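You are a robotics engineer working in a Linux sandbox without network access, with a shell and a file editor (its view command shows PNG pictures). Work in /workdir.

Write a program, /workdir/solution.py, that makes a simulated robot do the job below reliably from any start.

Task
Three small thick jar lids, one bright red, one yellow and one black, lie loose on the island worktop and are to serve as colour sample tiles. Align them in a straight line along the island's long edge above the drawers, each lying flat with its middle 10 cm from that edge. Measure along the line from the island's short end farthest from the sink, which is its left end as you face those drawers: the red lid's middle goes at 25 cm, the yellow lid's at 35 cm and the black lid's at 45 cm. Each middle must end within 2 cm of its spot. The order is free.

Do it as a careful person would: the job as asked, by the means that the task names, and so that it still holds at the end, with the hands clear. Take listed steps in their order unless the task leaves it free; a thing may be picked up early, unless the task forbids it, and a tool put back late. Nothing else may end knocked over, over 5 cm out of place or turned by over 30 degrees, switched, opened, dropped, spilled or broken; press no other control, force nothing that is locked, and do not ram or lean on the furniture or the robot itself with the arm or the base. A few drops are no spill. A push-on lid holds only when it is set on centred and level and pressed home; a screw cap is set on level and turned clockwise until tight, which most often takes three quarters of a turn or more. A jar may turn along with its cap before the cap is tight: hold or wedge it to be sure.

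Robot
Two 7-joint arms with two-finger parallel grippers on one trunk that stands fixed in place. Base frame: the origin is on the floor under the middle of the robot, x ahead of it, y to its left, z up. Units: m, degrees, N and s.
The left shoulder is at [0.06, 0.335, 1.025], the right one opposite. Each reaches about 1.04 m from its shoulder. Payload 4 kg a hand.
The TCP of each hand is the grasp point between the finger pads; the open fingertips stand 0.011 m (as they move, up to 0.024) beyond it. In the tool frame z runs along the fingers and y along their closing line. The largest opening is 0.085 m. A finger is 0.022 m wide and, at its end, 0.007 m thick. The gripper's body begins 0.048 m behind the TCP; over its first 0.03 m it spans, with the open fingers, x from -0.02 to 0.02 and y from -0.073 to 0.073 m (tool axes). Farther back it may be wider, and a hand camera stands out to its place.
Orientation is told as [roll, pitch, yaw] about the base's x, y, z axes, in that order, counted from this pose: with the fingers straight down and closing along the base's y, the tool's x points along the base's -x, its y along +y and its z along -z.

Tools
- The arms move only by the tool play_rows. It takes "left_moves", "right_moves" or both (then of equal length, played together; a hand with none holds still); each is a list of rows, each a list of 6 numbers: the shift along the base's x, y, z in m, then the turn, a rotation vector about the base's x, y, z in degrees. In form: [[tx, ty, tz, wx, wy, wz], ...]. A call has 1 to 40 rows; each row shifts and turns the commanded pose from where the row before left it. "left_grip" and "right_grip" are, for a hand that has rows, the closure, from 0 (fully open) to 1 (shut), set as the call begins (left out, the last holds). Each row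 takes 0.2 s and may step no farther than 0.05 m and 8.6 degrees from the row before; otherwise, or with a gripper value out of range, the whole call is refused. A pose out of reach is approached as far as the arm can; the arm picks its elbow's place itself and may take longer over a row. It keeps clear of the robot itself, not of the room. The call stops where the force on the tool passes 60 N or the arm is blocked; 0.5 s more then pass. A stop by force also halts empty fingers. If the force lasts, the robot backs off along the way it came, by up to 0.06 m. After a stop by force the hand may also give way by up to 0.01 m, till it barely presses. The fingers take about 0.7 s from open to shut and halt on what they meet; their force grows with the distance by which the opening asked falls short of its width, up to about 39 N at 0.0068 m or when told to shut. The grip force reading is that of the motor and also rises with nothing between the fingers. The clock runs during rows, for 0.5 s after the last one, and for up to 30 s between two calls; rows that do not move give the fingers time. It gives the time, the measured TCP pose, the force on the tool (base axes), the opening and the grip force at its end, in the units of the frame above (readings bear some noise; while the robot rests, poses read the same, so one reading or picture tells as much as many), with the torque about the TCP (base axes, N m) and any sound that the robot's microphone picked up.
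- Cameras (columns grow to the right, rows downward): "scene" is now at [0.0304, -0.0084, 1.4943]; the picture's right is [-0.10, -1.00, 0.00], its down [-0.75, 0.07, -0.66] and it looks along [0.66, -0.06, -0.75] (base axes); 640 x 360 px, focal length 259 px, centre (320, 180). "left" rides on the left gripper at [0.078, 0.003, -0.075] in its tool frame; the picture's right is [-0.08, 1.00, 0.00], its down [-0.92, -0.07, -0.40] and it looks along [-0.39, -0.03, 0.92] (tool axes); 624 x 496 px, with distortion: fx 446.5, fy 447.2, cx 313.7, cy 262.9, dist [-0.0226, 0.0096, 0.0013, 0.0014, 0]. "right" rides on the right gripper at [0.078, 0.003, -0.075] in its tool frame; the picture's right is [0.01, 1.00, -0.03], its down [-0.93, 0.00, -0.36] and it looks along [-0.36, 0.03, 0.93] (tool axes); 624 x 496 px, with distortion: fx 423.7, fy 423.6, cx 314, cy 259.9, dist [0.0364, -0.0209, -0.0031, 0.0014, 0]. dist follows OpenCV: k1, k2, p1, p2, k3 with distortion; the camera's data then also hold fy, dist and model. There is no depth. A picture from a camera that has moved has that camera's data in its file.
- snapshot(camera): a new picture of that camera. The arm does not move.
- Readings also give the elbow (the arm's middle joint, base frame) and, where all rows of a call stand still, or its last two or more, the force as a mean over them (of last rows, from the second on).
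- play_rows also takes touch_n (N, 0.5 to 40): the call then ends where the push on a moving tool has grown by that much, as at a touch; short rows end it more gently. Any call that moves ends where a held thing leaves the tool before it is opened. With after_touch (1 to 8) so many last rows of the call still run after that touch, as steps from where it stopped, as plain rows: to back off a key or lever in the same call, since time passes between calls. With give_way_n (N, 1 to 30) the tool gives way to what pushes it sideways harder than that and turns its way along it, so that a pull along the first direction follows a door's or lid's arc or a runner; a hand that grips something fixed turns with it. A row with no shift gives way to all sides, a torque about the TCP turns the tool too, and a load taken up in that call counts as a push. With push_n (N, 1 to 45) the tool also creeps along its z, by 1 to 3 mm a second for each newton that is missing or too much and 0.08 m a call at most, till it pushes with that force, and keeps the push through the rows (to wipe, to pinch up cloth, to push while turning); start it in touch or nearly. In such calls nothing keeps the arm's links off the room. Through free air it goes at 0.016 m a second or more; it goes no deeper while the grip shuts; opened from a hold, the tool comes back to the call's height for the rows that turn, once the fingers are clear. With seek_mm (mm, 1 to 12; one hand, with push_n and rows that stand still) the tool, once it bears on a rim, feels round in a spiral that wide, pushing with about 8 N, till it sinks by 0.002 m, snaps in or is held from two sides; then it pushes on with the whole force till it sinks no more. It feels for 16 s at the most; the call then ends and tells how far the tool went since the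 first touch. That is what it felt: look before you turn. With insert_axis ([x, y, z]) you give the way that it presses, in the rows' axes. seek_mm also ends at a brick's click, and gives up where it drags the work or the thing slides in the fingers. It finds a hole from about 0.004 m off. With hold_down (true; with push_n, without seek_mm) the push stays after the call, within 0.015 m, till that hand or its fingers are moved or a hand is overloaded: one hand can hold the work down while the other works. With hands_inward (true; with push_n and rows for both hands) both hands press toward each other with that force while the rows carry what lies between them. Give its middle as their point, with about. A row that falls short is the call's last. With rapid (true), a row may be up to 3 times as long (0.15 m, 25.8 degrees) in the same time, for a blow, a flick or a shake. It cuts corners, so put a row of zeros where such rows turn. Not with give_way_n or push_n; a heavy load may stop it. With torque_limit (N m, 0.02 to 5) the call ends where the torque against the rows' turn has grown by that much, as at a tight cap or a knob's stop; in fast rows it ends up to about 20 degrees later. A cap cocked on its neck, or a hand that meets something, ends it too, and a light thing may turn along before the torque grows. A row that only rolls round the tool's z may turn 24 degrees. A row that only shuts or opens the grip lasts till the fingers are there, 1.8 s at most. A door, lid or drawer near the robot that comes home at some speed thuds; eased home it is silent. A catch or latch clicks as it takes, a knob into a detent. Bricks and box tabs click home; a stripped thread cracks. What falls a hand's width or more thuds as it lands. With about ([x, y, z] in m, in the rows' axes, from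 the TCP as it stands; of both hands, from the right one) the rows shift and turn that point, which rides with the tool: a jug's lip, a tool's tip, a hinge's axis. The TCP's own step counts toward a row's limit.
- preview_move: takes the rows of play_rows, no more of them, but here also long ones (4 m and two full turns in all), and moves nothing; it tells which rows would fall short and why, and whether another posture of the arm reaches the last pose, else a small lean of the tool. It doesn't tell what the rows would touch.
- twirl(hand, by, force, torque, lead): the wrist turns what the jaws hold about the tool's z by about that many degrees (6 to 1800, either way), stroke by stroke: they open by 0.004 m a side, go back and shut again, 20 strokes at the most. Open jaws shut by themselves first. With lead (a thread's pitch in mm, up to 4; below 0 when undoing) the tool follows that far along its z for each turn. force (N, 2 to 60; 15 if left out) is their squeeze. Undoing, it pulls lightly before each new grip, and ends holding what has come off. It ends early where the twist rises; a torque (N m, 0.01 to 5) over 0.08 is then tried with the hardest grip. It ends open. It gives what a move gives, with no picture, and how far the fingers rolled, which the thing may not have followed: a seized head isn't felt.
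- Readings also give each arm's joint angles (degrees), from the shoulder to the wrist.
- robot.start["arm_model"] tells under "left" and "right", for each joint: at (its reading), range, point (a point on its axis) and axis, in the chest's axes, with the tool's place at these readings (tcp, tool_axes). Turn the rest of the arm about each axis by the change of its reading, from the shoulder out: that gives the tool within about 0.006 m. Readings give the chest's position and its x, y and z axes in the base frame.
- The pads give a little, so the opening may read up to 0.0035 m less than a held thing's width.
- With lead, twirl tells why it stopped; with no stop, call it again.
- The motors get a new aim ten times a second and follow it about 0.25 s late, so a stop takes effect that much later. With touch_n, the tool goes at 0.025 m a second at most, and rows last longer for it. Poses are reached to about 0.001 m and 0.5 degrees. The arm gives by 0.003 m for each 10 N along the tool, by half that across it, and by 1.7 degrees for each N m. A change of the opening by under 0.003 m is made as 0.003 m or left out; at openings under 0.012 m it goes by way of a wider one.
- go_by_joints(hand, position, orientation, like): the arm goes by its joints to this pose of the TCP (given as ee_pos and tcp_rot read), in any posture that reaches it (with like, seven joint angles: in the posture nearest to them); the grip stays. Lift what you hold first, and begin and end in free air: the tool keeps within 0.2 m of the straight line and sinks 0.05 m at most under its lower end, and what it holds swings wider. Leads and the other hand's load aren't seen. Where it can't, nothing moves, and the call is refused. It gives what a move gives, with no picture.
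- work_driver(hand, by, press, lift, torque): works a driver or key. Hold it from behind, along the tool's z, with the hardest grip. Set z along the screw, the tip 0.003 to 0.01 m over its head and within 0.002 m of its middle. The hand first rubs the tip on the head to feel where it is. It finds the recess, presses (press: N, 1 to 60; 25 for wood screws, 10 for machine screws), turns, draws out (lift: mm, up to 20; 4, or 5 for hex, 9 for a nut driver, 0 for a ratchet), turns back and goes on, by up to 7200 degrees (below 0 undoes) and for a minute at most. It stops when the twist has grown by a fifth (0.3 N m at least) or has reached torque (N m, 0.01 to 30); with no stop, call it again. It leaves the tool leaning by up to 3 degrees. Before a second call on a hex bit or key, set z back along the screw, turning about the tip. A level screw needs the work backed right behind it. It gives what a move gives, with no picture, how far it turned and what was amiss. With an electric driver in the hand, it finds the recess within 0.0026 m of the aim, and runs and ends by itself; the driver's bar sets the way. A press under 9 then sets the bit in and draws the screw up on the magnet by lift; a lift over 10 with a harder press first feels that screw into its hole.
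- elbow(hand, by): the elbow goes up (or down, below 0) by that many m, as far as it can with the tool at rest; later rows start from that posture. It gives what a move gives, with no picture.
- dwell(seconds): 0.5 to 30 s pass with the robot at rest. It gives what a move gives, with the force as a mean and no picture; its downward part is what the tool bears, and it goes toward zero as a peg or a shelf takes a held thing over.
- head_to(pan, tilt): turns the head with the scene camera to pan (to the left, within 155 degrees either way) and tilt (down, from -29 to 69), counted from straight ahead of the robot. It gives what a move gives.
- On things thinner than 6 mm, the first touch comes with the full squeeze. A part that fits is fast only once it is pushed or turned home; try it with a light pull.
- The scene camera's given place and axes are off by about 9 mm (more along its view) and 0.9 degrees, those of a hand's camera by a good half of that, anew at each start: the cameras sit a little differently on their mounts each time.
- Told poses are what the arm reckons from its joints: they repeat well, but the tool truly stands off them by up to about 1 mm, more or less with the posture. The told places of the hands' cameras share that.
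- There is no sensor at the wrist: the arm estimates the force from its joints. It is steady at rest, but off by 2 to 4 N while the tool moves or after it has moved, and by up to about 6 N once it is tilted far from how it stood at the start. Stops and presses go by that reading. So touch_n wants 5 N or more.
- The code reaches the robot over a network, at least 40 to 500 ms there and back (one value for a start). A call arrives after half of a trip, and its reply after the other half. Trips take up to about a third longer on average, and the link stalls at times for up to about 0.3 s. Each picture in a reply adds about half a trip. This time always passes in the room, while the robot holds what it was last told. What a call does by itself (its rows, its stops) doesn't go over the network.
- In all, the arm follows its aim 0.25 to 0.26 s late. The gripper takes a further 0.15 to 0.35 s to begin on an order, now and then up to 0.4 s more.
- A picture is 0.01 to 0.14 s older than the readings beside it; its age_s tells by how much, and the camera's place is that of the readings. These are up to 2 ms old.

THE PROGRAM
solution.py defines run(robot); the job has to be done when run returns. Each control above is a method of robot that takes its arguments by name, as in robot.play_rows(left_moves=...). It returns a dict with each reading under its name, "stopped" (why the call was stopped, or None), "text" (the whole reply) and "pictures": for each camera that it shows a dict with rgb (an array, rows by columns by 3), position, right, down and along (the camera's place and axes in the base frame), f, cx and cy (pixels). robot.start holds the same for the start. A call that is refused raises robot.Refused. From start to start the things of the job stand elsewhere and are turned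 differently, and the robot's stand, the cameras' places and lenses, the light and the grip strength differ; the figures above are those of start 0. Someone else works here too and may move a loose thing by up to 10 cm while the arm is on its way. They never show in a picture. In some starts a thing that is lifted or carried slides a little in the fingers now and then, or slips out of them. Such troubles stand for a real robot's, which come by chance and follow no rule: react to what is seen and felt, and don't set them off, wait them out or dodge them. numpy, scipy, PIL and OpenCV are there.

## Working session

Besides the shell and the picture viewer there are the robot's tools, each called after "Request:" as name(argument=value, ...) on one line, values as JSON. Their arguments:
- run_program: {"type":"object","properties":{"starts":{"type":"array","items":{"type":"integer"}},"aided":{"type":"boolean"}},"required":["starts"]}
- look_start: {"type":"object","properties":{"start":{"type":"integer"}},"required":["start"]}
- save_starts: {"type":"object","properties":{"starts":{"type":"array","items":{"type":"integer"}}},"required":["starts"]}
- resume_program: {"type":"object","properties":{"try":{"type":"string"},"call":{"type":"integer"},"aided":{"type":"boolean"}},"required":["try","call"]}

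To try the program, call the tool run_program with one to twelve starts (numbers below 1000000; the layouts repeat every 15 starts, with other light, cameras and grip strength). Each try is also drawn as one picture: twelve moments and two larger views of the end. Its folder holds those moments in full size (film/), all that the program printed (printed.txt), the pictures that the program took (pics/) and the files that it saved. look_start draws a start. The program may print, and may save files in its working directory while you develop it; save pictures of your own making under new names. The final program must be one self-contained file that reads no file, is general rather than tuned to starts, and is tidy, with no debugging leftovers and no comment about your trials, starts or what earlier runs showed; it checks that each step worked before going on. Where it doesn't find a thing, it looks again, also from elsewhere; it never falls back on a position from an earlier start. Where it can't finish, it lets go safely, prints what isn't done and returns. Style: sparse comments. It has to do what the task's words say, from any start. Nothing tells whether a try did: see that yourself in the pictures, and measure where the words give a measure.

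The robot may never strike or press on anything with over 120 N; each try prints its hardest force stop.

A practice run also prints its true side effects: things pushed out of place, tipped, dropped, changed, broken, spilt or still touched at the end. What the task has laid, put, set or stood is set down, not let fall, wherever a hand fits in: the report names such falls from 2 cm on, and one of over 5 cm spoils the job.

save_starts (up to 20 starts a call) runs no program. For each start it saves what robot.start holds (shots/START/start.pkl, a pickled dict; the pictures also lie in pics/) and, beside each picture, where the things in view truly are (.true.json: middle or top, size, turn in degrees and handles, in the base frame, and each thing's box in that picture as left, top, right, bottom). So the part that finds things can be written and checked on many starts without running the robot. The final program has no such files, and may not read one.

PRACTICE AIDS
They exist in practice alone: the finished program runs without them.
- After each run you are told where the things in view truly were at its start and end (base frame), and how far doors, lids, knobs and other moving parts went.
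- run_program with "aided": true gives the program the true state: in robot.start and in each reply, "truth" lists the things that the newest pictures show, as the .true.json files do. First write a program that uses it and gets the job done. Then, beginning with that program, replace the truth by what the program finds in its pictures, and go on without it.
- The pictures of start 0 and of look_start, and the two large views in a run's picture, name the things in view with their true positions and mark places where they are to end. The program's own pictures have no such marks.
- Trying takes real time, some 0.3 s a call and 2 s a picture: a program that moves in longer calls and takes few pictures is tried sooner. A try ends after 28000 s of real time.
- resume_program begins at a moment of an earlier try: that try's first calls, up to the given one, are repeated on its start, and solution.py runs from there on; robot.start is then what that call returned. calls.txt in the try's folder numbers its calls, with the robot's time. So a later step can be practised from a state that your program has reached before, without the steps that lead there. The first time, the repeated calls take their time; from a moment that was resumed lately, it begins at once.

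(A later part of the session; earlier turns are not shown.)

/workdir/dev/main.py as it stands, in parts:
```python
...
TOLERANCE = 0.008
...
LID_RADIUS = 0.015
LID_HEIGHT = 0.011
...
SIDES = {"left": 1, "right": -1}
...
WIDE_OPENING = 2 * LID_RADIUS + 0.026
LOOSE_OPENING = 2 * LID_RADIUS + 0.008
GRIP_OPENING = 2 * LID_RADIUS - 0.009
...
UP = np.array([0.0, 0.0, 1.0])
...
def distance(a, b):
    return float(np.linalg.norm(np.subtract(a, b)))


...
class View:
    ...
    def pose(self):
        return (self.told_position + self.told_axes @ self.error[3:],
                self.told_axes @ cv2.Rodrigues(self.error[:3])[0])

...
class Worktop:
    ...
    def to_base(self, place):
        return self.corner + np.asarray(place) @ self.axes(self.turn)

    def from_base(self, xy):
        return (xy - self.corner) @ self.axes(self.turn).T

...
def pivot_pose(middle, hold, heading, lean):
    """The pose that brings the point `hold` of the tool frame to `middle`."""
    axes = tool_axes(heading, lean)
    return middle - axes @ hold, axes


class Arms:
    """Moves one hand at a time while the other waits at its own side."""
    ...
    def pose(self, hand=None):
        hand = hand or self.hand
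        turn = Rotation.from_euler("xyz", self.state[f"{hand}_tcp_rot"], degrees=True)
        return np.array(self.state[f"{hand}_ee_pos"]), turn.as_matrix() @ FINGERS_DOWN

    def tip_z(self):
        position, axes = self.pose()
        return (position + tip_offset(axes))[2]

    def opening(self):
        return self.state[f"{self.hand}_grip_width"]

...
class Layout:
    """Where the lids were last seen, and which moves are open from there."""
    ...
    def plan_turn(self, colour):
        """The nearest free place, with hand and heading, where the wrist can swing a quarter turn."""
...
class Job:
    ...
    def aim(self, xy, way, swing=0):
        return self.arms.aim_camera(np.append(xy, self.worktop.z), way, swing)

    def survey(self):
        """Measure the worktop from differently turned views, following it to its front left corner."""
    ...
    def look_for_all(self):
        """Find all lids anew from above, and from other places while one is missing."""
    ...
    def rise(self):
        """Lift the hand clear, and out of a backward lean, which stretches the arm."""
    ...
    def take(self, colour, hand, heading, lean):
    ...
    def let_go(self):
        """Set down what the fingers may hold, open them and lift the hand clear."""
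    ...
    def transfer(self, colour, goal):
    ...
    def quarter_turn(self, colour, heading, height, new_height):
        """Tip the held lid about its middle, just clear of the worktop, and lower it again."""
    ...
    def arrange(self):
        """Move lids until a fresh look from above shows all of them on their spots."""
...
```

```bash
cd /workdir && sed -n 420,830p solution.py
```

```text
            raise Failure(f"the {self.hand} hand fell short of its goal")
        if touch:
            self.pressed_by = position - self.pose()[0]
        return True

    def move_tips_to(self, z, **options):
        position, axes = self.pose()
        return self.move((position + (z - self.tip_z()) * UP, axes), **options)

    def park(self, hand):
        """Elbow up and wrist in the middle of its range, beside the work."""
        self.hand, self.pressed_by = hand, 0
        position, axes = np.array([0.45, 0.42 * SIDES[hand], 1.2]), tool_axes(0, 20)
        angles = Rotation.from_matrix(axes @ FINGERS_DOWN).as_euler("xyz", degrees=True)
        try:
            self.state = self.robot.go_by_joints(
                hand=hand, position=position.tolist(), orientation=angles.tolist(),
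                like=[0, 0, 0, 85, 0, 75, 0])
        except self.robot.Refused:
            self.move((position, tool_axes(-60 * SIDES[hand], 10)))
        if distance(self.pose()[0], position) > 0.01 or distance(self.pose()[1], axes) > 0.1:
            self.move((position, axes))

    def use(self, hand):
        if hand != self.hand:
            self.park(self.hand)
            self.hand = hand

    def aim_camera(self, target, way, swing=0):
        """Put the camera that far from the target, as nearly above it as the arm reaches."""
        place, along = self.camera[self.hand]
        heading = 0.3 * self.bearing(self.hand, target[:2]) + swing
        for lean in range(22, 66, 4):
            axes = tool_axes(heading, lean)
            position = target - axes @ (way * along + place)
            if self.reaches(self.hand, position, axes):
                return self.move((position, axes), opening=FULL_OPENING, slack=0.1)
        return False


class Layout:
    """Where the lids were last seen, and which moves are open from there."""

    def __init__(self, worktop, arms):
        self.worktop, self.arms = worktop, arms
        self.lids = {}
        self.misses = dict.fromkeys(SPOTS, 0)
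        self.turns_left = dict.fromkeys(SPOTS, TURNS_PER_LID)

    def spot(self, colour):
        return self.worktop.to_base(SPOTS[colour])

    def unplaced(self):
        return [colour for colour in SPOTS if colour not in self.lids
                or distance(self.lids[colour].xy, self.spot(colour)) > TOLERANCE]

    def upside_down(self):
        return [colour for colour, lid in self.lids.items() if lid.upside_down]

    def room(self, colour, points):
        """The least distance from the points to the rim of a lid of another colour."""
        return min((np.linalg.norm(points - lid.xy, axis=-1).min() - LID_RADIUS
                    for other, lid in self.lids.items() if other != colour), default=1.0)

    def free_places(self, colour, near):
        """Places on the front strip that are clear of the other lids, the nearest first."""
        places = self.worktop.to_base(grid(np.linspace(0.1, 0.6, 21), (0.1, 0.13, 0.165)))
        free = [xy for xy in places.reshape(-1, 2) if self.room(colour, xy) > 0.045]
        return sorted(free, key=lambda xy: distance(xy, near))

    def place_aside(self, colour, near):
        return next(xy for xy in self.free_places(colour, near)
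                    if all(distance(xy, self.spot(other)) > 0.06 for other in SPOTS))

    def next_turn(self):
        return next((colour for colour in self.upside_down() if self.turns_left[colour]), None)

    def next_move(self):
        """A lid whose spot is free, or else one that is in the way and a place to put it aside."""
        ways = {c: np.linspace(self.lids[c].xy, self.spot(c)) for c in self.unplaced() if c in self.lids}
        if not ways:
            return None
        free = [c for c in ways if self.room(c, self.spot(c)) > LID_RADIUS + 0.012]
        if free:
            colour = max(free, key=lambda c: (-self.misses[c], self.room(c, ways[c])))
            return colour, self.spot(colour)
        _, colour = min((distance(self.lids[c].xy, self.spot(other)), c)
                        for c, other in product(ways, SPOTS) if other != c)
        return colour, self.place_aside(colour, self.lids[colour].xy)

    def reachable(self, hand, xy, heading, lean, height=TRAVEL_HEIGHT):
        return self.arms.reaches(hand, *grasp_pose(xy, self.worktop.z + height, heading, lean))

    def best_heading(self, colour, xy, hand, lean):
        """Cost and heading of the reachable grip at xy that best keeps off the other lids."""
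        across = np.linspace(LID_RADIUS, WIDE_OPENING / 2 + 0.015, 6)
        fingers = grid(np.append(across, -across), np.linspace(-0.016, 0.016, 5))
        liked = (0, 0, 30, -30, 60, -60)[self.misses[colour] % 6]
        options = [(np.inf, 0)]
        for swing in range(-90, 91, 10):
            heading = self.arms.bearing(hand, xy) + swing
            if self.reachable(hand, xy, heading, lean):
                room = self.room(colour, xy + fingers @ Worktop.axes(heading))
                options.append((0.2 * abs(swing - liked) + 4000 * max(0, 0.008 - room), heading))
        return min(options)

    def plan_carry(self, colour, goal):
        """One hand and one lean for taking and setting down, so that the lid stays level."""
        options = []
        for hand, lean in product(SIDES, LEANS):
            take_cost, take = self.best_heading(colour, self.lids[colour].xy, hand, lean)
            put_cost, put = self.best_heading(colour, goal, hand, lean)
            cost = take_cost + put_cost + lean + 7 * (hand != self.arms.hand)
            options.append((cost, hand, lean, take, put))
        cost, *best = min(options)
        return best if np.isfinite(cost) else None

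    def plan_turn(self, colour):
        """The nearest free place, with hand and heading, where the wrist can swing a quarter turn."""
        here = self.lids[colour].xy
        places = self.free_places(colour, here)
        if distance(places[0], here) < 0.02:
            places.insert(0, here)
        for xy, hand, swing in product(places, SIDES, range(50, 91, 10)):
            heading = self.arms.bearing(hand, xy) - swing * SIDES[hand]
            if all(self.reachable(hand, xy, heading, lean, CARRY_HEIGHT) for lean in TURN_LEANS):
                return xy, hand, heading
        raise Failure(f"there is no place to turn the {colour} lid over")

    def detour(self, colour, start, goal):
        """A point to pass through, so that a lid is not carried over another or near the edge."""
        def cost(via):
            way = np.vstack([np.linspace(start, via)[15:], np.linspace(via, goal)[:-15]])
            crowding = max(0, 0.03 - self.room(colour, way))
            return np.hypot(distance(start, via), distance(via, goal)) + 10 * crowding

        offsets = np.linspace(-0.06, 0.06, 9)
        points = (start + goal) / 2 + grid(offsets[offsets < 0.02], offsets).reshape(-1, 2)
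        return min(points[self.worktop.from_base(points).min(axis=1) > 0.06], key=cost, default=goal)


class Job:
    def __init__(self, robot):
        self.robot, self.arms, self.worktop = robot, Arms(robot), Worktop()
        self.layout = Layout(self.worktop, self.arms)
        self.lids = self.layout.lids
        self.felt_z = {}

    def view(self):
        hand = self.arms.hand
        picture = self.robot.snapshot(camera=hand)["pictures"][hand]
        return View(hand, picture, self.worktop.mounts[hand])

    def aim(self, xy, way, swing=0):
        return self.arms.aim_camera(np.append(xy, self.worktop.z), way, swing)

    def survey(self):
        """Measure the worktop from differently turned views, following it to its front left corner."""
        arms, worktop = self.arms, self.worktop
        arms.park("right")
        arms.park("left")
        for x, y, heading in ((0.58, 0.15, 40), (0.58, 0.03, -10), (0.6, 0.27, -55),
                              (0.68, 0.2, -15), (0.64, 0.1, -25), (0.48, 0.1, 0)):
            arms.move((np.array([x, y, 1.2]), tool_axes(heading, 20)), opening=FULL_OPENING, slack=0.1)
            worktop.add(self.view())
            if len(worktop.links) >= 3:
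                break
        worktop.calibrate()
        worktop.find_corner()
        matched = set()
        for way in (0.29, 0.34, 0.24, 0.38):
            for hand, place, swing in (("left", (0.0, 0.1), 0), ("left", (0.1, 0.03), 0),
                                       ("right", (0.45, 0.05), 40), ("right", (0.35, 0.08), -10)):
                arms.use(hand)
                if self.aim(worktop.to_base(place), way, swing) and worktop.add(self.view()):
                    matched.add(hand)
            worktop.calibrate()
            if worktop.find_corner() and matched == set(SIDES):
                return
        raise Failure("the worktop's front left corner was not found")

    def note_lids(self, view):
        found = find_lids(view, self.worktop)
        self.lids.update(found)
        return found

    def look_for_all(self):
        """Find all lids anew from above, and from other places while one is missing."""
        self.lids.clear()
        hands = sorted(SIDES, key=lambda hand: hand != self.arms.hand)
        for places, hand in product((NEAR_LOOKS, FAR_LOOKS), hands):
            self.arms.use(hand)
            for xy in self.worktop.to_base(places):
                if not self.aim(xy, 0.38):
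                    continue
                view = self.view()
                self.note_lids(view)
                for colour in SPOTS:
                    patch = colour not in self.lids and find_patch(view, self.worktop, colour, xy, 0.2)
                    if patch and self.layout.room(colour, patch.xy) > 0:
                        self.inspect(colour, patch.xy)
                if len(self.lids) == len(SPOTS):
                    return

    def inspect(self, colour, xy):
        """Look straight down on what may be the lid, and lay it flat if it stands on its edge."""
        if not self.aim(xy, 0.22):
            return
        view = self.view()
        patch = colour not in self.note_lids(view) and find_patch(view, self.worktop, colour, xy, 0.02)
        if patch and patch.width < 2 * LID_HEIGHT:
            self.tip_over(patch)
            self.aim(xy, 0.22)
            self.note_lids(self.view())

    def tip_over(self, patch):
        """Brush the top of a standing lid with the shut fingers, toward the front strip's middle."""
        arms, worktop = self.arms, self.worktop
        inward = worktop.to_base((worktop.from_base(patch.xy)[0], 0.15)) - patch.xy
        push = patch.across if patch.across @ inward > 0 else -patch.across
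        way = patch.xy - 0.035 * push, patch.xy + 0.01 * push
        heading = arms.bearing(arms.hand, patch.xy)
        leans = [lean for lean in LEANS
                 if all(self.layout.reachable(arms.hand, xy, heading, lean) for xy in way)]
        if leans:
            z = self.feel_worktop(patch.xy, heading, leans[0]) + 1.55 * LID_RADIUS
            arms.move(grasp_pose(way[0], worktop.z + TRAVEL_HEIGHT, heading, leans[0]), opening=0)
            arms.move(*(grasp_pose(xy, z, heading, leans[0]) for xy in way), touch=True)
            self.rise()

    def feel_worktop(self, beside, heading, lean):
        """The worktop's height for this hand, from two agreeing touches of a free place."""
        arms, z, heights = self.arms, self.worktop.z, []
        if arms.hand in self.felt_z:
            return self.felt_z[arms.hand]
        places = [xy for xy in self.layout.free_places(None, beside) if distance(xy, beside) > 0.06]
        xy = max(places, key=lambda xy: self.layout.reachable(arms.hand, xy, heading, lean))
        arms.move(*(grasp_pose(xy, z + up, heading, lean) for up in (TRAVEL_HEIGHT, 0.035)),
                  opening=2 * LID_RADIUS)
        for _ in range(4):
            if arms.move_tips_to(z - 0.025, touch=True):
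                break
            heights.append(arms.tip_z())
            if len(heights) > 1 and abs(heights[-1] - heights[-2]) < 0.001:
                self.felt_z[arms.hand] = np.mean(heights[-2:])
                self.rise()
                return self.felt_z[arms.hand]
            arms.move_tips_to(heights[-1] + 0.008)
        raise Failure("the worktop was not felt")

    def rise(self):
        """Lift the hand clear, and out of a backward lean, which stretches the arm."""
        position, axes = self.arms.pose()
        lift = (self.worktop.z + TRAVEL_HEIGHT - self.arms.tip_z()) * UP
        forward = max(np.radians(LEANS[0]) - np.arcsin(axes[2, 0]), 0)
        righted = axes @ Rotation.from_euler("y", forward).as_matrix()
        if lift[2] > 0.015:
            self.arms.move((position + 0.4 * lift, axes), (position + lift, righted),
                           speed=0.1, slack=0.03)

    def check_hold(self, colour):
        if abs(self.arms.opening() - 2 * LID_RADIUS) > 0.005:
            raise Failure(f"the {colour} lid is not in the fingers")

    def take(self, colour, hand, heading, lean):
        arms, lid = self.arms, self.lids[colour]
        arms.use(hand)
        z = self.feel_worktop(lid.xy, heading, lean) + TIP_CLEARANCE
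        # A strongly leaning hand has to stay behind the lid to see all of it.
        behind = lid.xy - direction(heading) * 0.025 * (lean / 60) ** 2
        arms.move(*(grasp_pose(behind, z + up, heading, lean) for up in (TRAVEL_HEIGHT, CARRY_HEIGHT)),
                  opening=WIDE_OPENING)
        now = self.note_lids(self.view()).get(colour)
        if not now:
            self.rise()
            self.inspect(colour, lid.xy)
        if not now or distance(now.xy, lid.xy) > 0.01 or (lid.upside_down and not now.upside_down):
            raise Failure(f"the {colour} lid does not lie as it was seen")
        arms.move(*(grasp_pose(now.xy, z + up, heading, lean) for up in (0.015, 0)), touch=True)
        if arms.tip_z() > z + 0.002:
            raise Failure(f"the fingers met something beside the {colour} lid")
        arms.move(grasp_pose(now.xy, z, heading, lean), opening=GRIP_OPENING)
        self.check_hold(colour)

    def bring(self, colour, start, goal, heading, lean):
        """Carry the lid low and lower it at the goal; True if it came down to the worktop."""
        arms = self.arms
        z = self.felt_z[arms.hand] + TIP_CLEARANCE
        arms.move_tips_to(z + CARRY_HEIGHT, speed=0.05)
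        self.check_hold(colour)
        via = self.layout.detour(colour, start, goal)
        way = [grasp_pose(xy, z + CARRY_HEIGHT, heading, lean) for xy in (via, goal)]
        arms.move(*(way if arms.reaches(arms.hand, *way[0]) else way[1:]), speed=0.1)
        self.check_hold(colour)
        arms.move(grasp_pose(goal, z - 0.0005, heading, lean), touch=True)
        self.check_hold(colour)
        return arms.tip_z() < z + 0.006

    def let_go(self):
        """Set down what the fingers may hold, open them and lift the hand clear."""
        arms = self.arms
        if arms.gripping and arms.opening() > GRIP_OPENING + 0.002:
            z = self.felt_z[arms.hand] + TIP_CLEARANCE
            if arms.tip_z() > z + 0.006:
                arms.move_tips_to(z, touch=True)
            arms.move(arms.pose(), opening=WIDE_OPENING)
            if arms.opening() < LOOSE_OPENING:
                raise Failure("the fingers did not open")
        self.rise()

    def release(self, colour):
        self.let_go()
        if colour not in self.note_lids(self.view()):
            raise Failure(f"the {colour} lid is not seen where it was set down")

    def transfer(self, colour, goal):
        plan = self.layout.plan_carry(colour, goal)
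        if not plan:
            # Hand over by way of a place straight ahead, which both arms reach.
            goal = self.layout.place_aside(colour, np.array([goal[0], 0]))
            plan = self.layout.plan_carry(colour, goal)
        if not plan:
            raise Failure(f"the {colour} lid is out of reach")
        hand, lean, take_heading, put_heading = plan
        self.take(colour, hand, take_heading, lean)
        origin = self.lids[colour].xy
        if not self.bring(colour, origin, goal, put_heading, lean):
            self.bring(colour, goal, origin, take_heading, lean)
            raise Failure(f"something lies where the {colour} lid is to go")
        self.release(colour)

    def quarter_turn(self, colour, heading, height, new_height):
        """Tip the held lid about its middle, just clear of the worktop, and lower it again."""
        arms = self.arms
        foot = np.append(self.lids[colour].xy, self.felt_z[arms.hand])
        position, axes = arms.pose()
        hold = axes.T @ (foot + height * UP - position)
        clear, down = foot + (LID_RADIUS + 0.006) * UP, foot + (new_height - 0.003) * UP
        arms.move(*(pivot_pose(clear, hold, heading, lean) for lean in TURN_LEANS), speed=0.05)
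        arms.move(pivot_pose(down, hold, heading, TURN_LEANS[-1]), touch=True)
        self.check_hold(colour)

    def turn_over(self, colour):
        """Two quarter turns; between them the lid stands on its edge in the loosened fingers."""
        arms = self.arms
        self.layout.turns_left[colour] -= 1
        xy, hand, heading = self.layout.plan_turn(colour)
        if distance(xy, self.lids[colour].xy) > TOLERANCE:
            self.transfer(colour, xy)
            if not self.lids[colour].upside_down:
                return
        self.take(colour, hand, heading, TURN_LEANS[0])
        self.quarter_turn(colour, heading, LID_HEIGHT / 2, LID_RADIUS)
        middle = np.append(self.lids[colour].xy, self.felt_z[hand] + LID_RADIUS)
        hold = np.array([0.003, 0, FINGER_REACH - 0.001])
        arms.move(arms.pose(), opening=LOOSE_OPENING)
        arms.move(*(pivot_pose(middle, hold, heading, lean) for lean in reversed(TURN_LEANS)))
        arms.move(arms.pose(), opening=GRIP_OPENING)
        self.check_hold(colour)
        self.quarter_turn(colour, heading, LID_RADIUS, LID_HEIGHT / 2)
        self.release(colour)

    def recover(self, colour):
        """Get clear with a fresh posture; after repeated misses the worktop is felt anew."""
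        self.let_go()
        self.arms.park(self.arms.hand)
        self.lids.clear()
        if colour:
            self.layout.misses[colour] += 1
            if self.layout.misses[colour] % 2 == 0:
                self.felt_z.clear()

    def arrange(self):
        """Move lids until a fresh look from above shows all of them on their spots."""
        layout, searches_left = self.layout, SEARCHES
        for _ in range(ATTEMPTS):
            colour = None
            try:
                if not (layout.next_turn() or layout.next_move()):
                    self.look_for_all()
                if layout.next_turn():
                    colour = layout.next_turn()
                    self.turn_over(colour)
                elif layout.next_move():
                    colour, goal = layout.next_move()
                    self.transfer(colour, goal)
                elif layout.unplaced() and searches_left > 1:
                    searches_left -= 1
                else:
                    return
            except (Failure, self.robot.Refused) as trouble:
                print(f"Looking again: {trouble}")
                self.recover(colour)
        self.look_for_all()


def run(robot):
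    job = Job(robot)
    try:
        job.survey()
        job.arrange()
    except (Failure, robot.Refused) as trouble:
        print(f"Stopped: {trouble}")
        if job.felt_z:
            with suppress(Failure, robot.Refused):
                job.let_go()
    undone = [f"the {colour} lid is not known to be on its spot" for colour in job.layout.unplaced()]
    undone += [f"the {colour} lid lies upside down" for colour in job.layout.upside_down()]
    print("Not done: " + "; ".join(undone) if undone else "Done: all three lids lie on their spots.")
```

```bash
cd /workdir && cat dev/trace.py; echo ------; cat dev/stage_rim.py; echo ------; cat dev/stage_turn.py; echo -----; cat dev/stage.py; cat dev/score.py; cat dev/last.py; ls; ls dev
```

```text
def LOG(*a):
    print(*a, file=open("moves.txt", "a"))
_move, _look, _plan = Arms.move, Job.look, Job.plan
def move(self, *poses, **k):
    try: return _move(self, *poses, **k)
    finally:
        s, h = self.state, self.hand
        LOG(s['clock'], h, s[h+'_ee_pos'], 'err', np.round((self.pose()[0]-poses[-1][0])*1e3, 1), 'tip %.4f' % self.tip_z(), 'w', self.opening(), 'F', s[h+'_wrist_force'], k.get('touch', ''), (s['stopped'] or '')[:70], 'J', s[h+'_joint angles'])
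def look(self):
    f = _look(self)
    LOG('look', {c: (np.round(self.worktop.from_base(l.xy)*1e3).tolist(), bool(l.upside_down)) for c, l in f.items()})
    return f
def plan(self, c, g):
    p = _plan(self, c, g); LOG('plan', c, np.round(self.worktop.from_base(g)*1e3), p and [p[0], *np.round(p[1:]).tolist()]); return p
Arms.move, Job.look, Job.plan = move, look, plan
------


def run(robot):
    job = Job(robot); job.survey(); job.look_for_all(); W = job.worktop; A = job.arms
    rng = np.random.default_rng(int(W.z * 1e6))
    def truth(tag):
        job.aim((.33, .12), .38)
        T = robot.snapshot(camera=A.hand)['truth']
        print(tag, [(*np.round(W.from_base(np.array(t['centre'][:2]))*1e3).astype(int).tolist(), t['tilt']) for t in T if t['name'] == 'jar lid'])
    fp = find_patch
    def logged(v, w, c, *a):
        p = fp(v, w, c, *a); LOG('patch', c, p and (np.round(w.from_base(p.xy) * 1e3), round(p.width * 1e3), round(p.across))); return p
    globals()['find_patch'] = logged
    for c in ('black', 'red', 'yellow'):
        try:
            xy, hand, heading = job.plan_turn(c)
            if distance(xy, job.lids[c].xy) > TOLERANCE: job.transfer(c, xy)
            job.take(c, hand, heading, 60); job.quarter_turn(c, heading, LID_HEIGHT / 2, LID_RADIUS)
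            middle = np.append(job.lids[c].xy, job.felt_z[hand] + LID_RADIUS); hold = np.array([0, 0, .018])
            A.move(A.pose(), opening=LOOSE_OPENING)
            A.move(*(pivot_pose(middle, hold, heading, l) for l in range(-30, 21, 3)))
            A.move(A.pose(), opening=GRIP_OPENING)
            hs = np.linspace(heading, heading + SIDES[hand] * rng.uniform(0, 150), 20)
            A.move(*(pivot_pose(middle + .004 * UP, hold, h, 18) for h in hs), pivot_pose(middle, hold, hs[-1], 18))
            job.open_fingers(); job.rise()
        except Failure as e: print('staging', e); job.let_go()
        truth('staged'); LOG('=== solve')
        try: job.arrange()
        except Failure as e: print('FAIL', e)
        truth('   end')
------


def run(robot):
    job = Job(robot); job.survey(); job.look_for_all(); W = job.worktop; cur = {}
    def truth(tag):
        T = robot.snapshot(camera=job.arms.hand)['truth']
        t = [t for t in T if t['name'] == 'jar lid'][cur['i']]
        print(tag, '%d,%d,%d,t%d' % (*np.round(W.from_base(np.array(t['centre'][:2]))*1e3), t['centre'][2]*1e3 % 100, t['tilt']), end=' ')
    m = Arms.move
    def mv(self, *p, **k):
        if k.get('opening') == LOOSE_OPENING: truth('a')
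        r = m(self, *p, **k)
        if k.get('opening') == LOOSE_OPENING: truth('b'); cur['next'] = 1
        elif cur.pop('next', 0): truth('c')
        return r
    Arms.move = mv
    for c in ['yellow'] * 4 + ['red'] * 4:
        cur['i'] = list(SPOTS).index(c); job.turns_left[c] = 9
        try: job.turn_over(c)
        except Failure as e: print('!', str(e)[:60], end=' '); job.let_go(); job.arms.park(job.arms.hand); job.look_for_all()
        truth('end'); print(int(job.lids[c].upside_down))
-----


def run(robot):
    job = Job(robot); job.survey(); job.look_for_all(); W = job.worktop
    def truth(tag):
        T = robot.snapshot(camera=job.arms.hand)['truth']
        print(tag, [(np.round(W.from_base(np.array(t['centre'][:2]))*1e3).tolist(), t['tilt']) for t in T if t['name'] == 'jar lid'])
    def put(moves):
        for c, p in moves:
            for _ in range(3):
                try: job.transfer(c, W.to_base(p)); break
                except Failure as e: print('  staging:', e); job.let_go(); job.look_for_all()
    def solve(tag):
        LOG('=== solve', tag); job.misses = dict.fromkeys(SPOTS, 0)
        try: job.arrange()
        except Failure as e: print('FAIL', e)
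        truth(tag); LOG('=== stage')
    put([('black', (.25, .1)), ('yellow', (.45, .1)), ('red', (.36, .11))]); solve('swap')
    put([('black', (.3, .17)), ('yellow', (.305, .138)), ('red', (.31, .202))]); solve('crowd')
    put([('black', (.33, .285)), ('red', (.43, .295)), ('yellow', (.19, .265))]); solve('far')
    put([('yellow', (.085, .15)), ('black', (.32, .05)), ('red', (.535, .2))]); solve('wide')
    # stale beliefs: a finger lands on the lid, the fingers close on nothing, the goal is occupied
    real = Job.look
    for tag, off in (('finger-on-lid', (.03, 0)), ('rim', (0, .018))):
        job.lids['red'] = job.lids['red']._replace(xy=W.to_base(W.from_base(job.lids['red'].xy) + off))
        Job.look = lambda self: self.lids
        try: job.transfer('red', W.to_base((.2, .15)))
        except Failure as e: print('  stale:', e); job.let_go()
        Job.look = real; solve(tag)
    goal = job.lids['yellow'].xy + [.004, .008]
    try: job.transfer('black', goal)
    except Failure as e: print('  stale:', e); job.let_go()
    solve('occupied')
# stdin lines: start  red_x red_y  yellow_x yellow_y  black_x black_y (true end positions)
import sys,json,numpy as np
ref=np.array([[.698,-.118],[.665,.121],[.687,-.008]]); goal=np.array([[.606,.061],[.607,-.039],[.608,-.139]])
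def goals(s):
    s%=15
    if s==10: P=np.array([[.75,-.151],[.74,.09],[.749,-.041]])
    else: P=np.array([t['centre'][:2] for t in json.load(open(f'/workdir/shots/{s}/pics/000_scene.true.json'))['things'] if t['name']=='jar lid'])
    c=lambda a:a[:,0]+1j*a[:,1]
    a,b=c(ref),c(P); r=((b-b.mean())*np.conj(a-a.mean())).sum(); r/=abs(r)
    g=(c(goal)-a.mean())*r+b.mean(); return np.c_[g.real,g.imag]
if __name__=='__main__':
  for l in sys.stdin:
    v=l.split()
    if not v: continue
    g=goals(int(v[0])); e=(np.array(v[1:],float).reshape(3,2)-g)*1e3
    print(v[0],'err mm',np.round(np.linalg.norm(e,axis=1),1),'mean',np.round(e.mean(0),1),'red goal',np.round(g[0],3))
import sys,glob,cv2,numpy as np
ims=[]
for d in sorted(glob.glob('runs/'+sys.argv[1]+'_*')):
    f=max(glob.glob(d+'/pics/*.png'),key=lambda f:int(f.split('/')[-1].split('_')[0]))
    im=cv2.imread(f); cv2.putText(im,d[9:],(10,30),0,1,(0,0,255),2); ims.append(cv2.resize(im,None,fx=.66,fy=.66,interpolation=cv2.INTER_AREA))
while len(ims)%4: ims.append(ims[0]*0)
cv2.imwrite('dev/m.png',np.vstack([np.hstack(ims[i:i+4]) for i in range(0,len(ims),4)]))
__pycache__
dev
pics
runs
shots
solution.py
start0
build.sh
cache_003_start0.pkl
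cache_003_start10.pkl
cache_003_start11.pkl
cache_003_start17.pkl
cache_003_start19.pkl
cache_003_start2.pkl
cache_003_start3.pkl
cache_003_start4.pkl
cache_003_start5.pkl
cache_003_start6.pkl
cache_003_start8.pkl
cache_003_start9.pkl
cache_004_start0.pkl
cache_004_start3.pkl
cache_004_start6.pkl
cache_004_start8.pkl
cache_005_start0.pkl
cache_005_start101.pkl
cache_005_start102.pkl
cache_005_start103.pkl
cache_005_start104.pkl
cache_005_start106.pkl
cache_005_start107.pkl
cache_005_start109.pkl
cache_005_start110.pkl
cache_005_start6.pkl
cache_006_start18.pkl
cache_006_start25.pkl
cache_006_start27.pkl
cache_011_start8.pkl
dets.pkl
ed.py
last.py
load.py
m.png
m_a.png
m_b.png
m_l.png
main.py
main_v2.py
main_v3.py
mont.py
mont2.py
mont3.py
mont4.py
motion.py
score.py
stage.py
stage_paper.py
stage_rim.py
stage_slip.py
stage_turn.py
t1.py
t10.py
t11.py
t12.py
t2.py
t3.py
t4.py
t5.py
t6.py
t7.py
t8.py
t9.py
trace.py
vision.py
```

```bash
cd /workdir && cp dev/main.py dev/main_v4.py && cat > dev/trace2.py <<'EOF'

def LOG(*a):
    print(*a, file=open("moves.txt", "a"))
_move, _look, _plan = Arms.move, Job.note_lids, Layout.plan_carry
def move(self, *poses, **k):
    try: return _move(self, *poses, **k)
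    finally:
        s, h = self.state, self.hand
        LOG(s['clock'], h, s[h+'_ee_pos'], 'err', np.round((self.pose()[0]-poses[-1][0])*1e3, 1), 'tip %.4f' % self.tip_z(), 'w', self.opening(), 'F', s[h+'_wrist_force'], k.get('touch', ''), (s['stopped'] or '')[:70], 'J', s[h+'_joint angles'])
def look(self, v):
    f = _look(self, v)
    LOG('look', {c: (np.round(self.worktop.from_base(l.xy)*1e3).tolist(), bool(l.upside_down)) for c, l in f.items()})
    return f
def plan(self, c, g):
    p = _plan(self, c, g); LOG('plan', c, np.round(self.worktop.from_base(g)*1e3), p and [p[0], *np.round(p[1:]).tolist()]); return p
Arms.move, Job.note_lids, Layout.plan_carry = move, look, plan
EOF
cat > dev/stage_rim2.py <<'EOF'


def run(robot):
    job = Job(robot); job.survey(); job.look_for_all(); W = job.worktop; A = job.arms
    rng = np.random.default_rng(int(W.z * 1e6))
    def truth(tag):
        job.aim(W.to_base((.33, .12)), .38)
        T = robot.snapshot(camera=A.hand)['truth']
        print(tag, [(*np.round(W.from_base(np.array(t['centre'][:2]))*1e3).astype(int).tolist(), t['tilt']) for t in T if t['name'] == 'jar lid'])
    for c in ('black', 'red', 'yellow'):
        try:
            xy, hand, heading = job.layout.plan_turn(c)
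            if distance(xy, job.lids[c].xy) > TOLERANCE: job.transfer(c, xy)
            job.take(c, hand, heading, 60); job.quarter_turn(c, heading, LID_HEIGHT / 2, LID_RADIUS)
            middle = np.append(job.lids[c].xy, job.felt_z[hand] + LID_RADIUS); hold = np.array([0, 0, .018])
            A.move(A.pose(), opening=LOOSE_OPENING)
            A.move(*(pivot_pose(middle, hold, heading, l) for l in range(-30, 21, 3)))
            A.move(A.pose(), opening=GRIP_OPENING)
            hs = np.linspace(heading, heading + SIDES[hand] * rng.uniform(0, 150), 20)
            A.move(*(pivot_pose(middle + .004 * UP, hold, h, 18) for h in hs), pivot_pose(middle, hold, hs[-1], 18))
            A.move(A.pose(), opening=WIDE_OPENING); job.rise()
        except Failure as e: print('staging', e); job.let_go()
        truth('staged'); LOG('=== solve'); job.lids.clear()
        try: job.arrange()
        except Failure as e: print('FAIL', e)
        truth('   end')
EOF
cat dev/main.py dev/trace2.py dev/stage_rim2.py > solution.py && python -c "import solution"
```

```text
(no output)
```

Request:
run_program(starts=[0,4,8,11], aided=true)

```text
start 0: the program ran to its end; ended at 604 s after 264 calls; force stops 0; side effects: none; picture: runs/014_start0/film.png
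truly, at the start (base frame, m): jar lid middle [0.698, -0.118, 0.907], turned -89.0 degrees; jar lid middle [0.665, 0.121, 0.907], turned -89.0 degrees; jar lid middle [0.687, -0.008, 0.907], turned -89.0 degrees
truly, at the end (base frame, m): jar lid middle [0.605, 0.059, 0.907], turned 179.0 degrees; jar lid middle [0.607, -0.041, 0.907], turned 1.0 degrees; jar lid middle [0.606, -0.136, 0.907], turned 9.0 degrees; trout print middle [0.88, 0.113, 0.902], its own corners [[0.726, 0.199, 0.902], [0.759, -0.014, 0.902], [1.034, 0.027, 0.902], [1.002, 0.241, 0.902]], 100% lying open; top tool cabinet drawer middle [0.744, -0.008, 0.773], slid to 0.0 (shut 0.0, open 0.475)
truly, parts that move: top tool cabinet drawer slides from 0 (shut) to 475 (open) mm: 0 at the start, 0 to 0 on the way, 0 at the end; second tool cabinet drawer slides from 0 (shut) to 475 (open) mm: 0 at the start, 0 to 0 on the way, 0 at the end; third tool cabinet drawer slides from 0 (shut) to 475 (open) mm: 0 at the start, 0 to 0 on the way, 0 at the end
staged [(428, 191, 0), (188, 160, 0), (335, 138, 90)]
   end [(251, 100, 0), (351, 100, 0), (445, 99, 0)]
staged [(253, 100, 90), (351, 100, 0), (445, 99, 0)]
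   end [(250, 100, 0), (351, 100, 0), (445, 99, 0)]
staged [(250, 100, 0), (348, 100, 90), (445, 99, 0)]
   end [(250, 100, 0), (350, 101, 0), (445, 99, 0)]

start 4: the program ran to its end; ended at 404 s after 193 calls; force stops 0; side effects: none; picture: runs/014_start4/film.png
truly, at the start (base frame, m): jar lid middle [0.677, -0.193, 0.908], turned -94.0 degrees; jar lid middle [0.663, 0.049, 0.908], turned -94.0 degrees; jar lid middle [0.675, -0.082, 0.908], turned -94.0 degrees; top tool cabinet drawer middle [0.732, -0.086, 0.773], slid to 0.0 (shut 0.0, open 0.475)
truly, at the end (base frame, m): jar lid middle [0.598, -0.01, 0.908], turned 101.0 degrees; jar lid middle [0.593, -0.111, 0.908], turned -77.0 degrees; jar lid middle [0.584, -0.211, 0.908], turned 127.0 degrees; trout print middle [0.877, 0.024, 0.902], its own corners [[0.73, 0.122, 0.902], [0.746, -0.094, 0.902], [1.024, -0.073, 0.903], [1.008, 0.142, 0.903]], 100% lying open; top tool cabinet drawer middle [0.732, -0.086, 0.773], slid to 0.0 (shut 0.0, open 0.475)
truly, parts that move: top tool cabinet drawer slides from 0 (shut) to 475 (open) mm: 0 at the start, 0 to 0 on the way, 0 at the end; second tool cabinet drawer slides from 0 (shut) to 475 (open) mm: 0 at the start, 0 to 0 on the way, 0 at the end; third tool cabinet drawer slides from 0 (shut) to 475 (open) mm: 0 at the start, 0 to 0 on the way, 0 at the end
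staged [(427, 190, 0), (187, 160, 0), (327, 166, 90)]
   end [(251, 101, 0), (350, 101, 0), (452, 99, 0)]
staged [(249, 99, 90), (350, 101, 0), (452, 99, 0)]
   end [(250, 99, 0), (350, 101, 0), (452, 99, 0)]
staged [(250, 99, 0), (335, 115, 180), (452, 99, 0)]
   end [(250, 99, 0), (351, 101, 0), (452, 99, 0)]

start 8: the program ran to its end; ended at 402 s after 186 calls; force stops 0; side effects: none; picture: runs/014_start8/film.png
truly, at the start (base frame, m): jar lid middle [0.703, -0.029, 0.898], turned -84.0 degrees; jar lid middle [0.647, 0.206, 0.898], turned -84.0 degrees; jar lid middle [0.681, 0.079, 0.898], turned -84.0 degrees
truly, at the end (base frame, m): jar lid middle [0.594, 0.136, 0.898], turned -83.0 degrees; jar lid middle [0.603, 0.04, 0.898], turned 144.0 degrees; jar lid middle [0.613, -0.059, 0.898], turned -87.0 degrees; trout print middle [0.862, 0.219, 0.893], its own corners [[0.701, 0.29, 0.893], [0.753, 0.081, 0.893], [1.024, 0.148, 0.893], [0.971, 0.358, 0.893]], 100% lying open; top tool cabinet drawer middle [0.738, 0.085, 0.764], slid to 0.0 (shut 0.0, open 0.475)
truly, parts that move: top tool cabinet drawer slides from 0 (shut) to 475 (open) mm: 0 at the start, 0 to 0 on the way, 0 at the end; second tool cabinet drawer slides from 0 (shut) to 475 (open) mm: 0 at the start, 0 to 0 on the way, 0 at the end; third tool cabinet drawer slides from 0 (shut) to 475 (open) mm: 0 at the start, 0 to 0 on the way, 0 at the end
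staged [(430, 192, 0), (190, 161, 0), (331, 169, 180)]
Looking again: stopped in row 14 (left hand): the held thing left the tool; the commanded pose is now the measured one
   end [(250, 99, 0), (350, 101, 0), (450, 99, 0)]
staging stopped in row 8 (left hand): the held thing left the tool; the commanded pose is now the measured one
staged [(254, 101, 0), (350, 101, 0), (450, 99, 0)]
   end [(254, 101, 0), (350, 101, 0), (450, 99, 0)]
staged [(254, 101, 0), (357, 95, 90), (450, 99, 0)]
   end [(254, 101, 0), (351, 100, 0), (450, 99, 0)]

start 11: the program ran to its end; ended at 753 s after 299 calls; force stops 0; side effects: none; picture: runs/014_start11/film.png
truly, at the start (base frame, m): jar lid middle [0.77, -0.043, 0.9], turned -87.0 degrees; jar lid middle [0.727, 0.195, 0.9], turned -87.0 degrees; jar lid middle [0.754, 0.066, 0.9], turned -87.0 degrees
truly, at the end (base frame, m): jar lid middle [0.671, 0.131, 0.9], turned 7.0 degrees; jar lid middle [0.674, 0.03, 0.9], turned 69.0 degrees; jar lid middle [0.68, -0.071, 0.9], turned 68.0 degrees; trout print middle [0.942, 0.196, 0.895], its own corners [[0.785, 0.275, 0.895], [0.826, 0.063, 0.895], [1.1, 0.117, 0.895], [1.058, 0.329, 0.895]], 100% lying open; top tool cabinet drawer middle [0.811, 0.069, 0.766], slid to 0.0 (shut 0.0, open 0.475)
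truly, parts that move: top tool cabinet drawer slides from 0 (shut) to 475 (open) mm: 0 at the start, 0 to 0 on the way, 0 at the end; second tool cabinet drawer slides from 0 (shut) to 475 (open) mm: 0 at the start, 0 to 0 on the way, 0 at the end; third tool cabinet drawer slides from 0 (shut) to 475 (open) mm: 0 at the start, 0 to 0 on the way, 0 at the end
staging the left hand fell short of its goal
staged [(427, 191, 0), (187, 161, 0), (275, 100, 0)]
Looking again: stopped in row 12 (left hand): the held thing left the tool; the commanded pose is now the measured one
Looking again: stopped in row 12 (left hand): the held thing left the tool; the commanded pose is now the measured one
Looking again: stopped in row 8 (right hand): the held thing left the tool; the commanded pose is now the measured one
   end [(251, 99, 0), (350, 99, 0), (450, 100, 0)]
staged [(251, 98, 90), (350, 99, 0), (450, 100, 0)]
   end [(248, 101, 0), (350, 99, 0), (450, 100, 0)]
staged [(248, 101, 0), (175, 98, 89), (450, 100, 0)]
   end [(248, 101, 0), (349, 99, 0), (450, 100, 0)]
```

```bash
cd /workdir && cp dev/main.py solution.py && for s in 8 11; do echo "== $s"; grep -n -B4 -A3 "held thing" runs/014_start$s/moves.txt | cut -c1-230; done; grep -n -B3 -A2 "=== solve" runs/014_start11/moves.txt | cut -c1-230 | head -30
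```

```text
== 8
58-141.6 left [0.6705, 0.1367, 0.942] err [-0.4 -0.2 -0.1] tip 0.9205 w 0.0554 F [-0.4, -0.4, -1.5]   J [-9.1, 63.6, -8.3, 48.9, -49.5, 90.1, 115.7]
59-look {'black': ([302.0, 164.0], True)}
60-144.6 left [0.6653, 0.1107, 0.9165] err [-0.1  0.2 -0.6] tip 0.8950 w 0.0554 F [-0.1, -0.1, -1.0] True  J [-7.2, 64.6, -9.0, 51.7, -49.5, 86.1, 117.6]
61-146.4 left [0.6654, 0.1108, 0.9167] err [ 0.   0.3 -0.4] tip 0.8952 w 0.0299 F [-0.1, -0.1, -0.6]   J [-7.2, 64.6, -9.0, 51.7, -49.5, 86.1, 117.6]
62:149.9 left [0.6632, 0.0967, 0.9388] err [ 4.7 19.6  9.8] tip 0.9124 w 0.0209 F [0.3, -0.5, -0.1]  stopped in row 14 (left hand): the held thing left the tool; the comma J [11.7, 51.6, 5.1, 50.2, -28.5, 80.9, 98.3]
63-151.7 left [0.6631, 0.0971, 0.9965] err [-0.1  0.4  0.4] tip 0.9701 w 0.0209 F [0.0, -1.9, -0.1]   J [11.3, 50.3, 4.8, 42.3, -27.8, 89.2, 94.1]
64-159.3 left [0.6356, 0.0788, 1.1688] err [-0.3 -0.2 -0.4] tip 1.1424 w 0.0853 F [0.8, -1.4, 0.8]   J [28.0, 30.0, 2.5, 47.8, 5.5, 81.4, -18.2]
65-look {'black': ([294.0, 167.0], True), 'yellow': ([190.0, 162.0], False), 'red': ([428.0, 191.0], False)}
--
116-266.5 left [0.5792, 0.1781, 0.9419] err [ 0.6  0.  -0.2] tip 0.9204 w 0.0565 F [-1.1, 0.0, -0.2]   J [-52.0, 62.2, -69.0, 105.3, -6.8, 24.9, 86.2]
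117-look {'red': ([253.0, 99.0], False)}
118-269.6 left [0.5873, 0.1505, 0.9166] err [-0.2 -0.7 -0.5] tip 0.8951 w 0.0565 F [-1.4, -0.4, -0.4] True  J [-47.5, 65.0, -67.2, 105.8, -6.1, 19.3, 86.2]
119-272.0 left [0.5873, 0.1505, 0.9167] err [-0.2 -0.7 -0.4] tip 0.8952 w 0.0299 F [-1.5, -0.4, -0.3]   J [-47.5, 65.0, -67.2, 105.9, -6.1, 19.3, 86.2]
120:274.1 left [0.5896, 0.145, 0.936] err [-9.1 26.   7.9] tip 0.9109 w 0.0209 F [-0.8, -0.8, -0.1]  stopped in row 8 (left hand): the held thing left the tool; the comman J [-34.0, 45.6, -54.1, 98.3, -5.8, 31.6, 70.7]
121-275.9 left [0.5897, 0.145, 0.9954] err [0.1 0.  0.6] tip 0.9703 w 0.0209 F [-1.2, -0.2, -0.2]   J [-35.3, 40.2, -56.2, 94.0, -7.5, 39.5, 67.9]
122-278.7 left [0.635, 0.0794, 1.1683] err [-0.9  0.4 -0.9] tip 1.1419 w 0.085 F [-0.2, -0.5, 0.4]   J [24.7, 30.1, -5.1, 47.8, 10.4, 81.6, -20.5]
123-=== solve
== 11
38-look {'black': ([276.0, 100.0], False)}
39-108.1 left [0.6682, 0.1033, 0.9226] err [ 0.  -0.8 -0.8] tip 0.8966 w 0.0566 F [-0.1, 0.5, -0.4] True  J [33.1, 42.6, 24.9, 71.4, -21.6, 55.2, 14.6]
40-110.7 left [0.6682, 0.1033, 0.9228] err [ 0.  -0.8 -0.6] tip 0.8968 w 0.03 F [0.0, 0.5, -0.4]   J [33.1, 42.6, 24.9, 71.4, -21.6, 55.2, 14.5]
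41-112.6 left [0.6682, 0.1034, 0.9489] err [0.  0.1 0.5] tip 0.9229 w 0.03 F [-0.1, -0.1, -0.7]   J [33.1, 41.3, 25.3, 68.9, -20.6, 58.9, 13.6]
42:115.7 left [0.6782, -0.0696, 0.9478] err [ 0.2 -0.4 -0.6] tip 0.9218 w 0.0187 F [-0.3, 0.9, -0.5]  stopped in row 12 (left hand): the held thing left the tool; the comma J [39.3, 54.6, 21.0, 40.8, -18.9, 71.5, 7.6]
43-117.8 left [0.6777, -0.0688, 1.0023] err [-0.5  0.8 -0.6] tip 0.9763 w 0.0218 F [0.5, 0.9, -0.6]   J [37.9, 54.3, 20.9, 31.0, -18.3, 81.1, 5.8]
44-124.8 left [0.6597, 0.0524, 1.1746] err [ 0.  -0.3  0.5] tip 1.1482 w 0.085 F [-0.5, 0.4, -1.8]   J [27.9, 33.4, -3.1, 42.4, 11.8, 80.6, -22.8]
45-look {'black': ([441.0, 127.0], True), 'yellow': ([189.0, 161.0], False), 'red': ([427.0, 191.0], False)}
--
73-look {'yellow': ([188.0, 162.0], False)}
74-208.2 left [0.7248, 0.1952, 0.9233] err [-0.3  0.1 -0.1] tip 0.8973 w 0.0566 F [0.1, -0.1, -0.3] True  J [12.2, 45.2, 2.0, 63.2, -2.1, 56.5, 1.9]
75-210.2 left [0.7251, 0.1951, 0.9238] err [ 0.  -0.   0.4] tip 0.8978 w 0.03 F [-0.3, 0.3, -0.4]   J [12.3, 45.7, 2.2, 62.0, -1.9, 57.8, 1.8]
76-212.1 left [0.7246, 0.1954, 0.9481] err [-0.5  0.3 -0.3] tip 0.9221 w 0.03 F [0.7, 0.6, -1.7]   J [12.3, 44.5, 2.2, 59.7, -1.9, 61.3, 1.7]
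77:215.1 left [0.6727, 0.0303, 0.9478] err [ 0.3 -0.  -0.6] tip 0.9218 w 0.0187 F [-0.8, 0.6, -0.6]  stopped in row 12 (left hand): the held thing left the tool; the comma J [25.1, 44.9, -1.3, 59.1, 0.5, 60.9, 0.3]
78-217.1 left [0.6723, 0.0305, 1.0029] err [-0.4  0.2  0. ] tip 0.9769 w 0.0215 F [0.1, 0.1, -0.1]   J [25.2, 43.3, -1.3, 52.1, 0.4, 69.6, 0.3]
79-223.8 left [0.6596, 0.0526, 1.1734] err [-0.1 -0.1 -0.7] tip 1.1470 w 0.085 F [0.2, -0.8, -0.8]   J [28.2, 32.9, -2.5, 43.6, 11.5, 79.7, -22.2]
80-look {'yellow': ([373.0, 102.0], True), 'red': ([427.0, 191.0], False), 'black': ([528.0, 97.0], False)}
--
119-look {'red': ([427.0, 191.0], False)}
120-322.6 right [0.7668, -0.0444, 0.9246] err [0.7 0.  0.1] tip 0.8983 w 0.0558 F [-0.5, -0.6, -1.7] True  J [20.1, 55.8, -5.5, 42.9, 5.2, 61.8, -1.6]
121-325.1 right [0.7668, -0.0444, 0.9251] err [0.7 0.  0.6] tip 0.8988 w 0.03 F [0.8, -1.2, -0.2]   J [20.0, 55.2, -5.5, 44.1, 5.2, 60.5, -1.7]
122-326.9 right [0.7666, -0.0448, 0.9489] err [-0.2 -0.4 -0.6] tip 0.9226 w 0.03 F [0.9, -0.6, -2.3]   J [20.1, 54.6, -5.5, 41.1, 5.1, 64.2, -1.5]
123:329.1 right [0.6955, 0.077, 0.9494] err [ 29.  -49.5  -0.1] tip 0.9231 w 0.0215 F [0.3, -0.6, -1.1]  stopped in row 8 (right hand): the held thing left the tool; the comma J [28.9, 53.7, -8.7, 43.2, 6.2, 63.6, 2.7]
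124-331.2 right [0.6952, 0.0772, 1.0031] err [-0.3  0.2 -0.1] tip 0.9768 w 0.0211 F [1.8, -2.3, -2.2]   J [29.5, 53.1, -8.7, 34.5, 5.9, 72.7, 3.0]
125-338.6 right [0.6345, 0.0299, 1.1674] err [ 0.5  0.1 -0.3] tip 1.1410 w 0.085 F [-1.2, -1.1, -1.3]   J [35.3, 36.9, -5.6, 37.8, 15.9, 82.5, -28.9]
126-look {'red': ([334.0, 136.0], True), 'yellow': ([350.0, 100.0], False), 'black': ([528.0, 97.0], False)}
25-look {'yellow': ([188.0, 161.0], False), 'black': ([274.0, 100.0], False)}
26-84.3 left [0.7149, 0.1468, 1.0163] err [-26.4  25.1  62.9] tip 0.9942 w 0.03 F [0.4, 1.7, 0.4]   J [-6.1, 76.7, -15.1, 3.0, -44.4, 111.1, 87.3]
27-88.6 left [0.6605, 0.0538, 1.1736] err [ 0.8  1.1 -0.5] tip 1.1472 w 0.085 F [-0.7, 0.5, -1.1]   J [42.9, 34.2, 35.0, 44.6, -14.7, 79.9, -10.5]
28:=== solve
29-91.3 left [0.6597, 0.0526, 1.1743] err [ 0.  -0.1  0.2] tip 1.1479 w 0.085 F [0.4, -0.1, -1.4]   J [43.1, 34.3, 35.1, 44.3, -14.6, 80.2, -11.2]
30-look {'yellow': ([189.0, 161.0], False), 'black': ([275.0, 100.0], False), 'red': ([427.0, 191.0], False)}
--
187-501.6 left [0.6627, 0.127, 0.9263] err [-0.1  0.   0. ] tip 0.9001 w 0.0566 F [-0.5, 0.3, -0.1]   J [48.4, 45.8, 49.3, 76.4, -31.8, 55.2, -8.8]
188-503.9 left [0.6627, 0.1272, 1.0031] err [0.  0.2 0. ] tip 0.9769 w 0.0566 F [0.4, -0.3, -0.6]   J [48.4, 42.1, 52.4, 68.2, -28.9, 66.2, -11.1]
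189-506.1 left [0.6596, 0.053, 1.1744] err [-0.1  0.3  0.3] tip 1.1480 w 0.085 F [-0.3, -0.6, -1.1]   J [48.7, 36.2, 50.5, 45.5, -25.7, 81.2, -6.1]
190:=== solve
191-508.6 left [0.6596, 0.0524, 1.1743] err [-0.1 -0.3  0.2] tip 1.1479 w 0.085 F [0.4, -0.2, -0.3]   J [48.0, 36.6, 50.2, 44.5, -26.1, 82.2, -6.3]
192-look {'yellow': ([349.0, 99.0], False), 'black': ([450.0, 100.0], False)}
--
249-654.3 left [0.6614, 0.199, 0.9267] err [0.  0.  0.1] tip 0.9005 w 0.0562 F [0.0, 0.2, 0.6]   J [46.3, 54.5, 60.5, 65.4, -30.7, 72.9, -57.2]
250-656.6 left [0.6619, 0.1991, 1.003] err [ 0.5  0.1 -0.1] tip 0.9768 w 0.0562 F [-0.1, -0.3, -1.2]   J [44.2, 50.5, 61.2, 56.3, -27.5, 83.1, -58.6]
251-659.7 left [0.6601, 0.0521, 1.1738] err [ 0.4 -0.6 -0.3] tip 1.1474 w 0.085 F [-0.3, 0.4, -1.5]   J [47.6, 35.8, 47.3, 45.2, -23.2, 80.9, -7.3]
252:=== solve
253-662.3 left [0.66, 0.0524, 1.174] err [ 0.3 -0.3 -0.1] tip 1.1476 w 0.085 F [-0.3, 0.3, -1.5]   J [46.9, 36.0, 46.9, 44.5, -23.7, 81.6, -6.8]
254-look {'black': ([450.0, 100.0], False), 'red': ([248.0, 102.0], False)}
```

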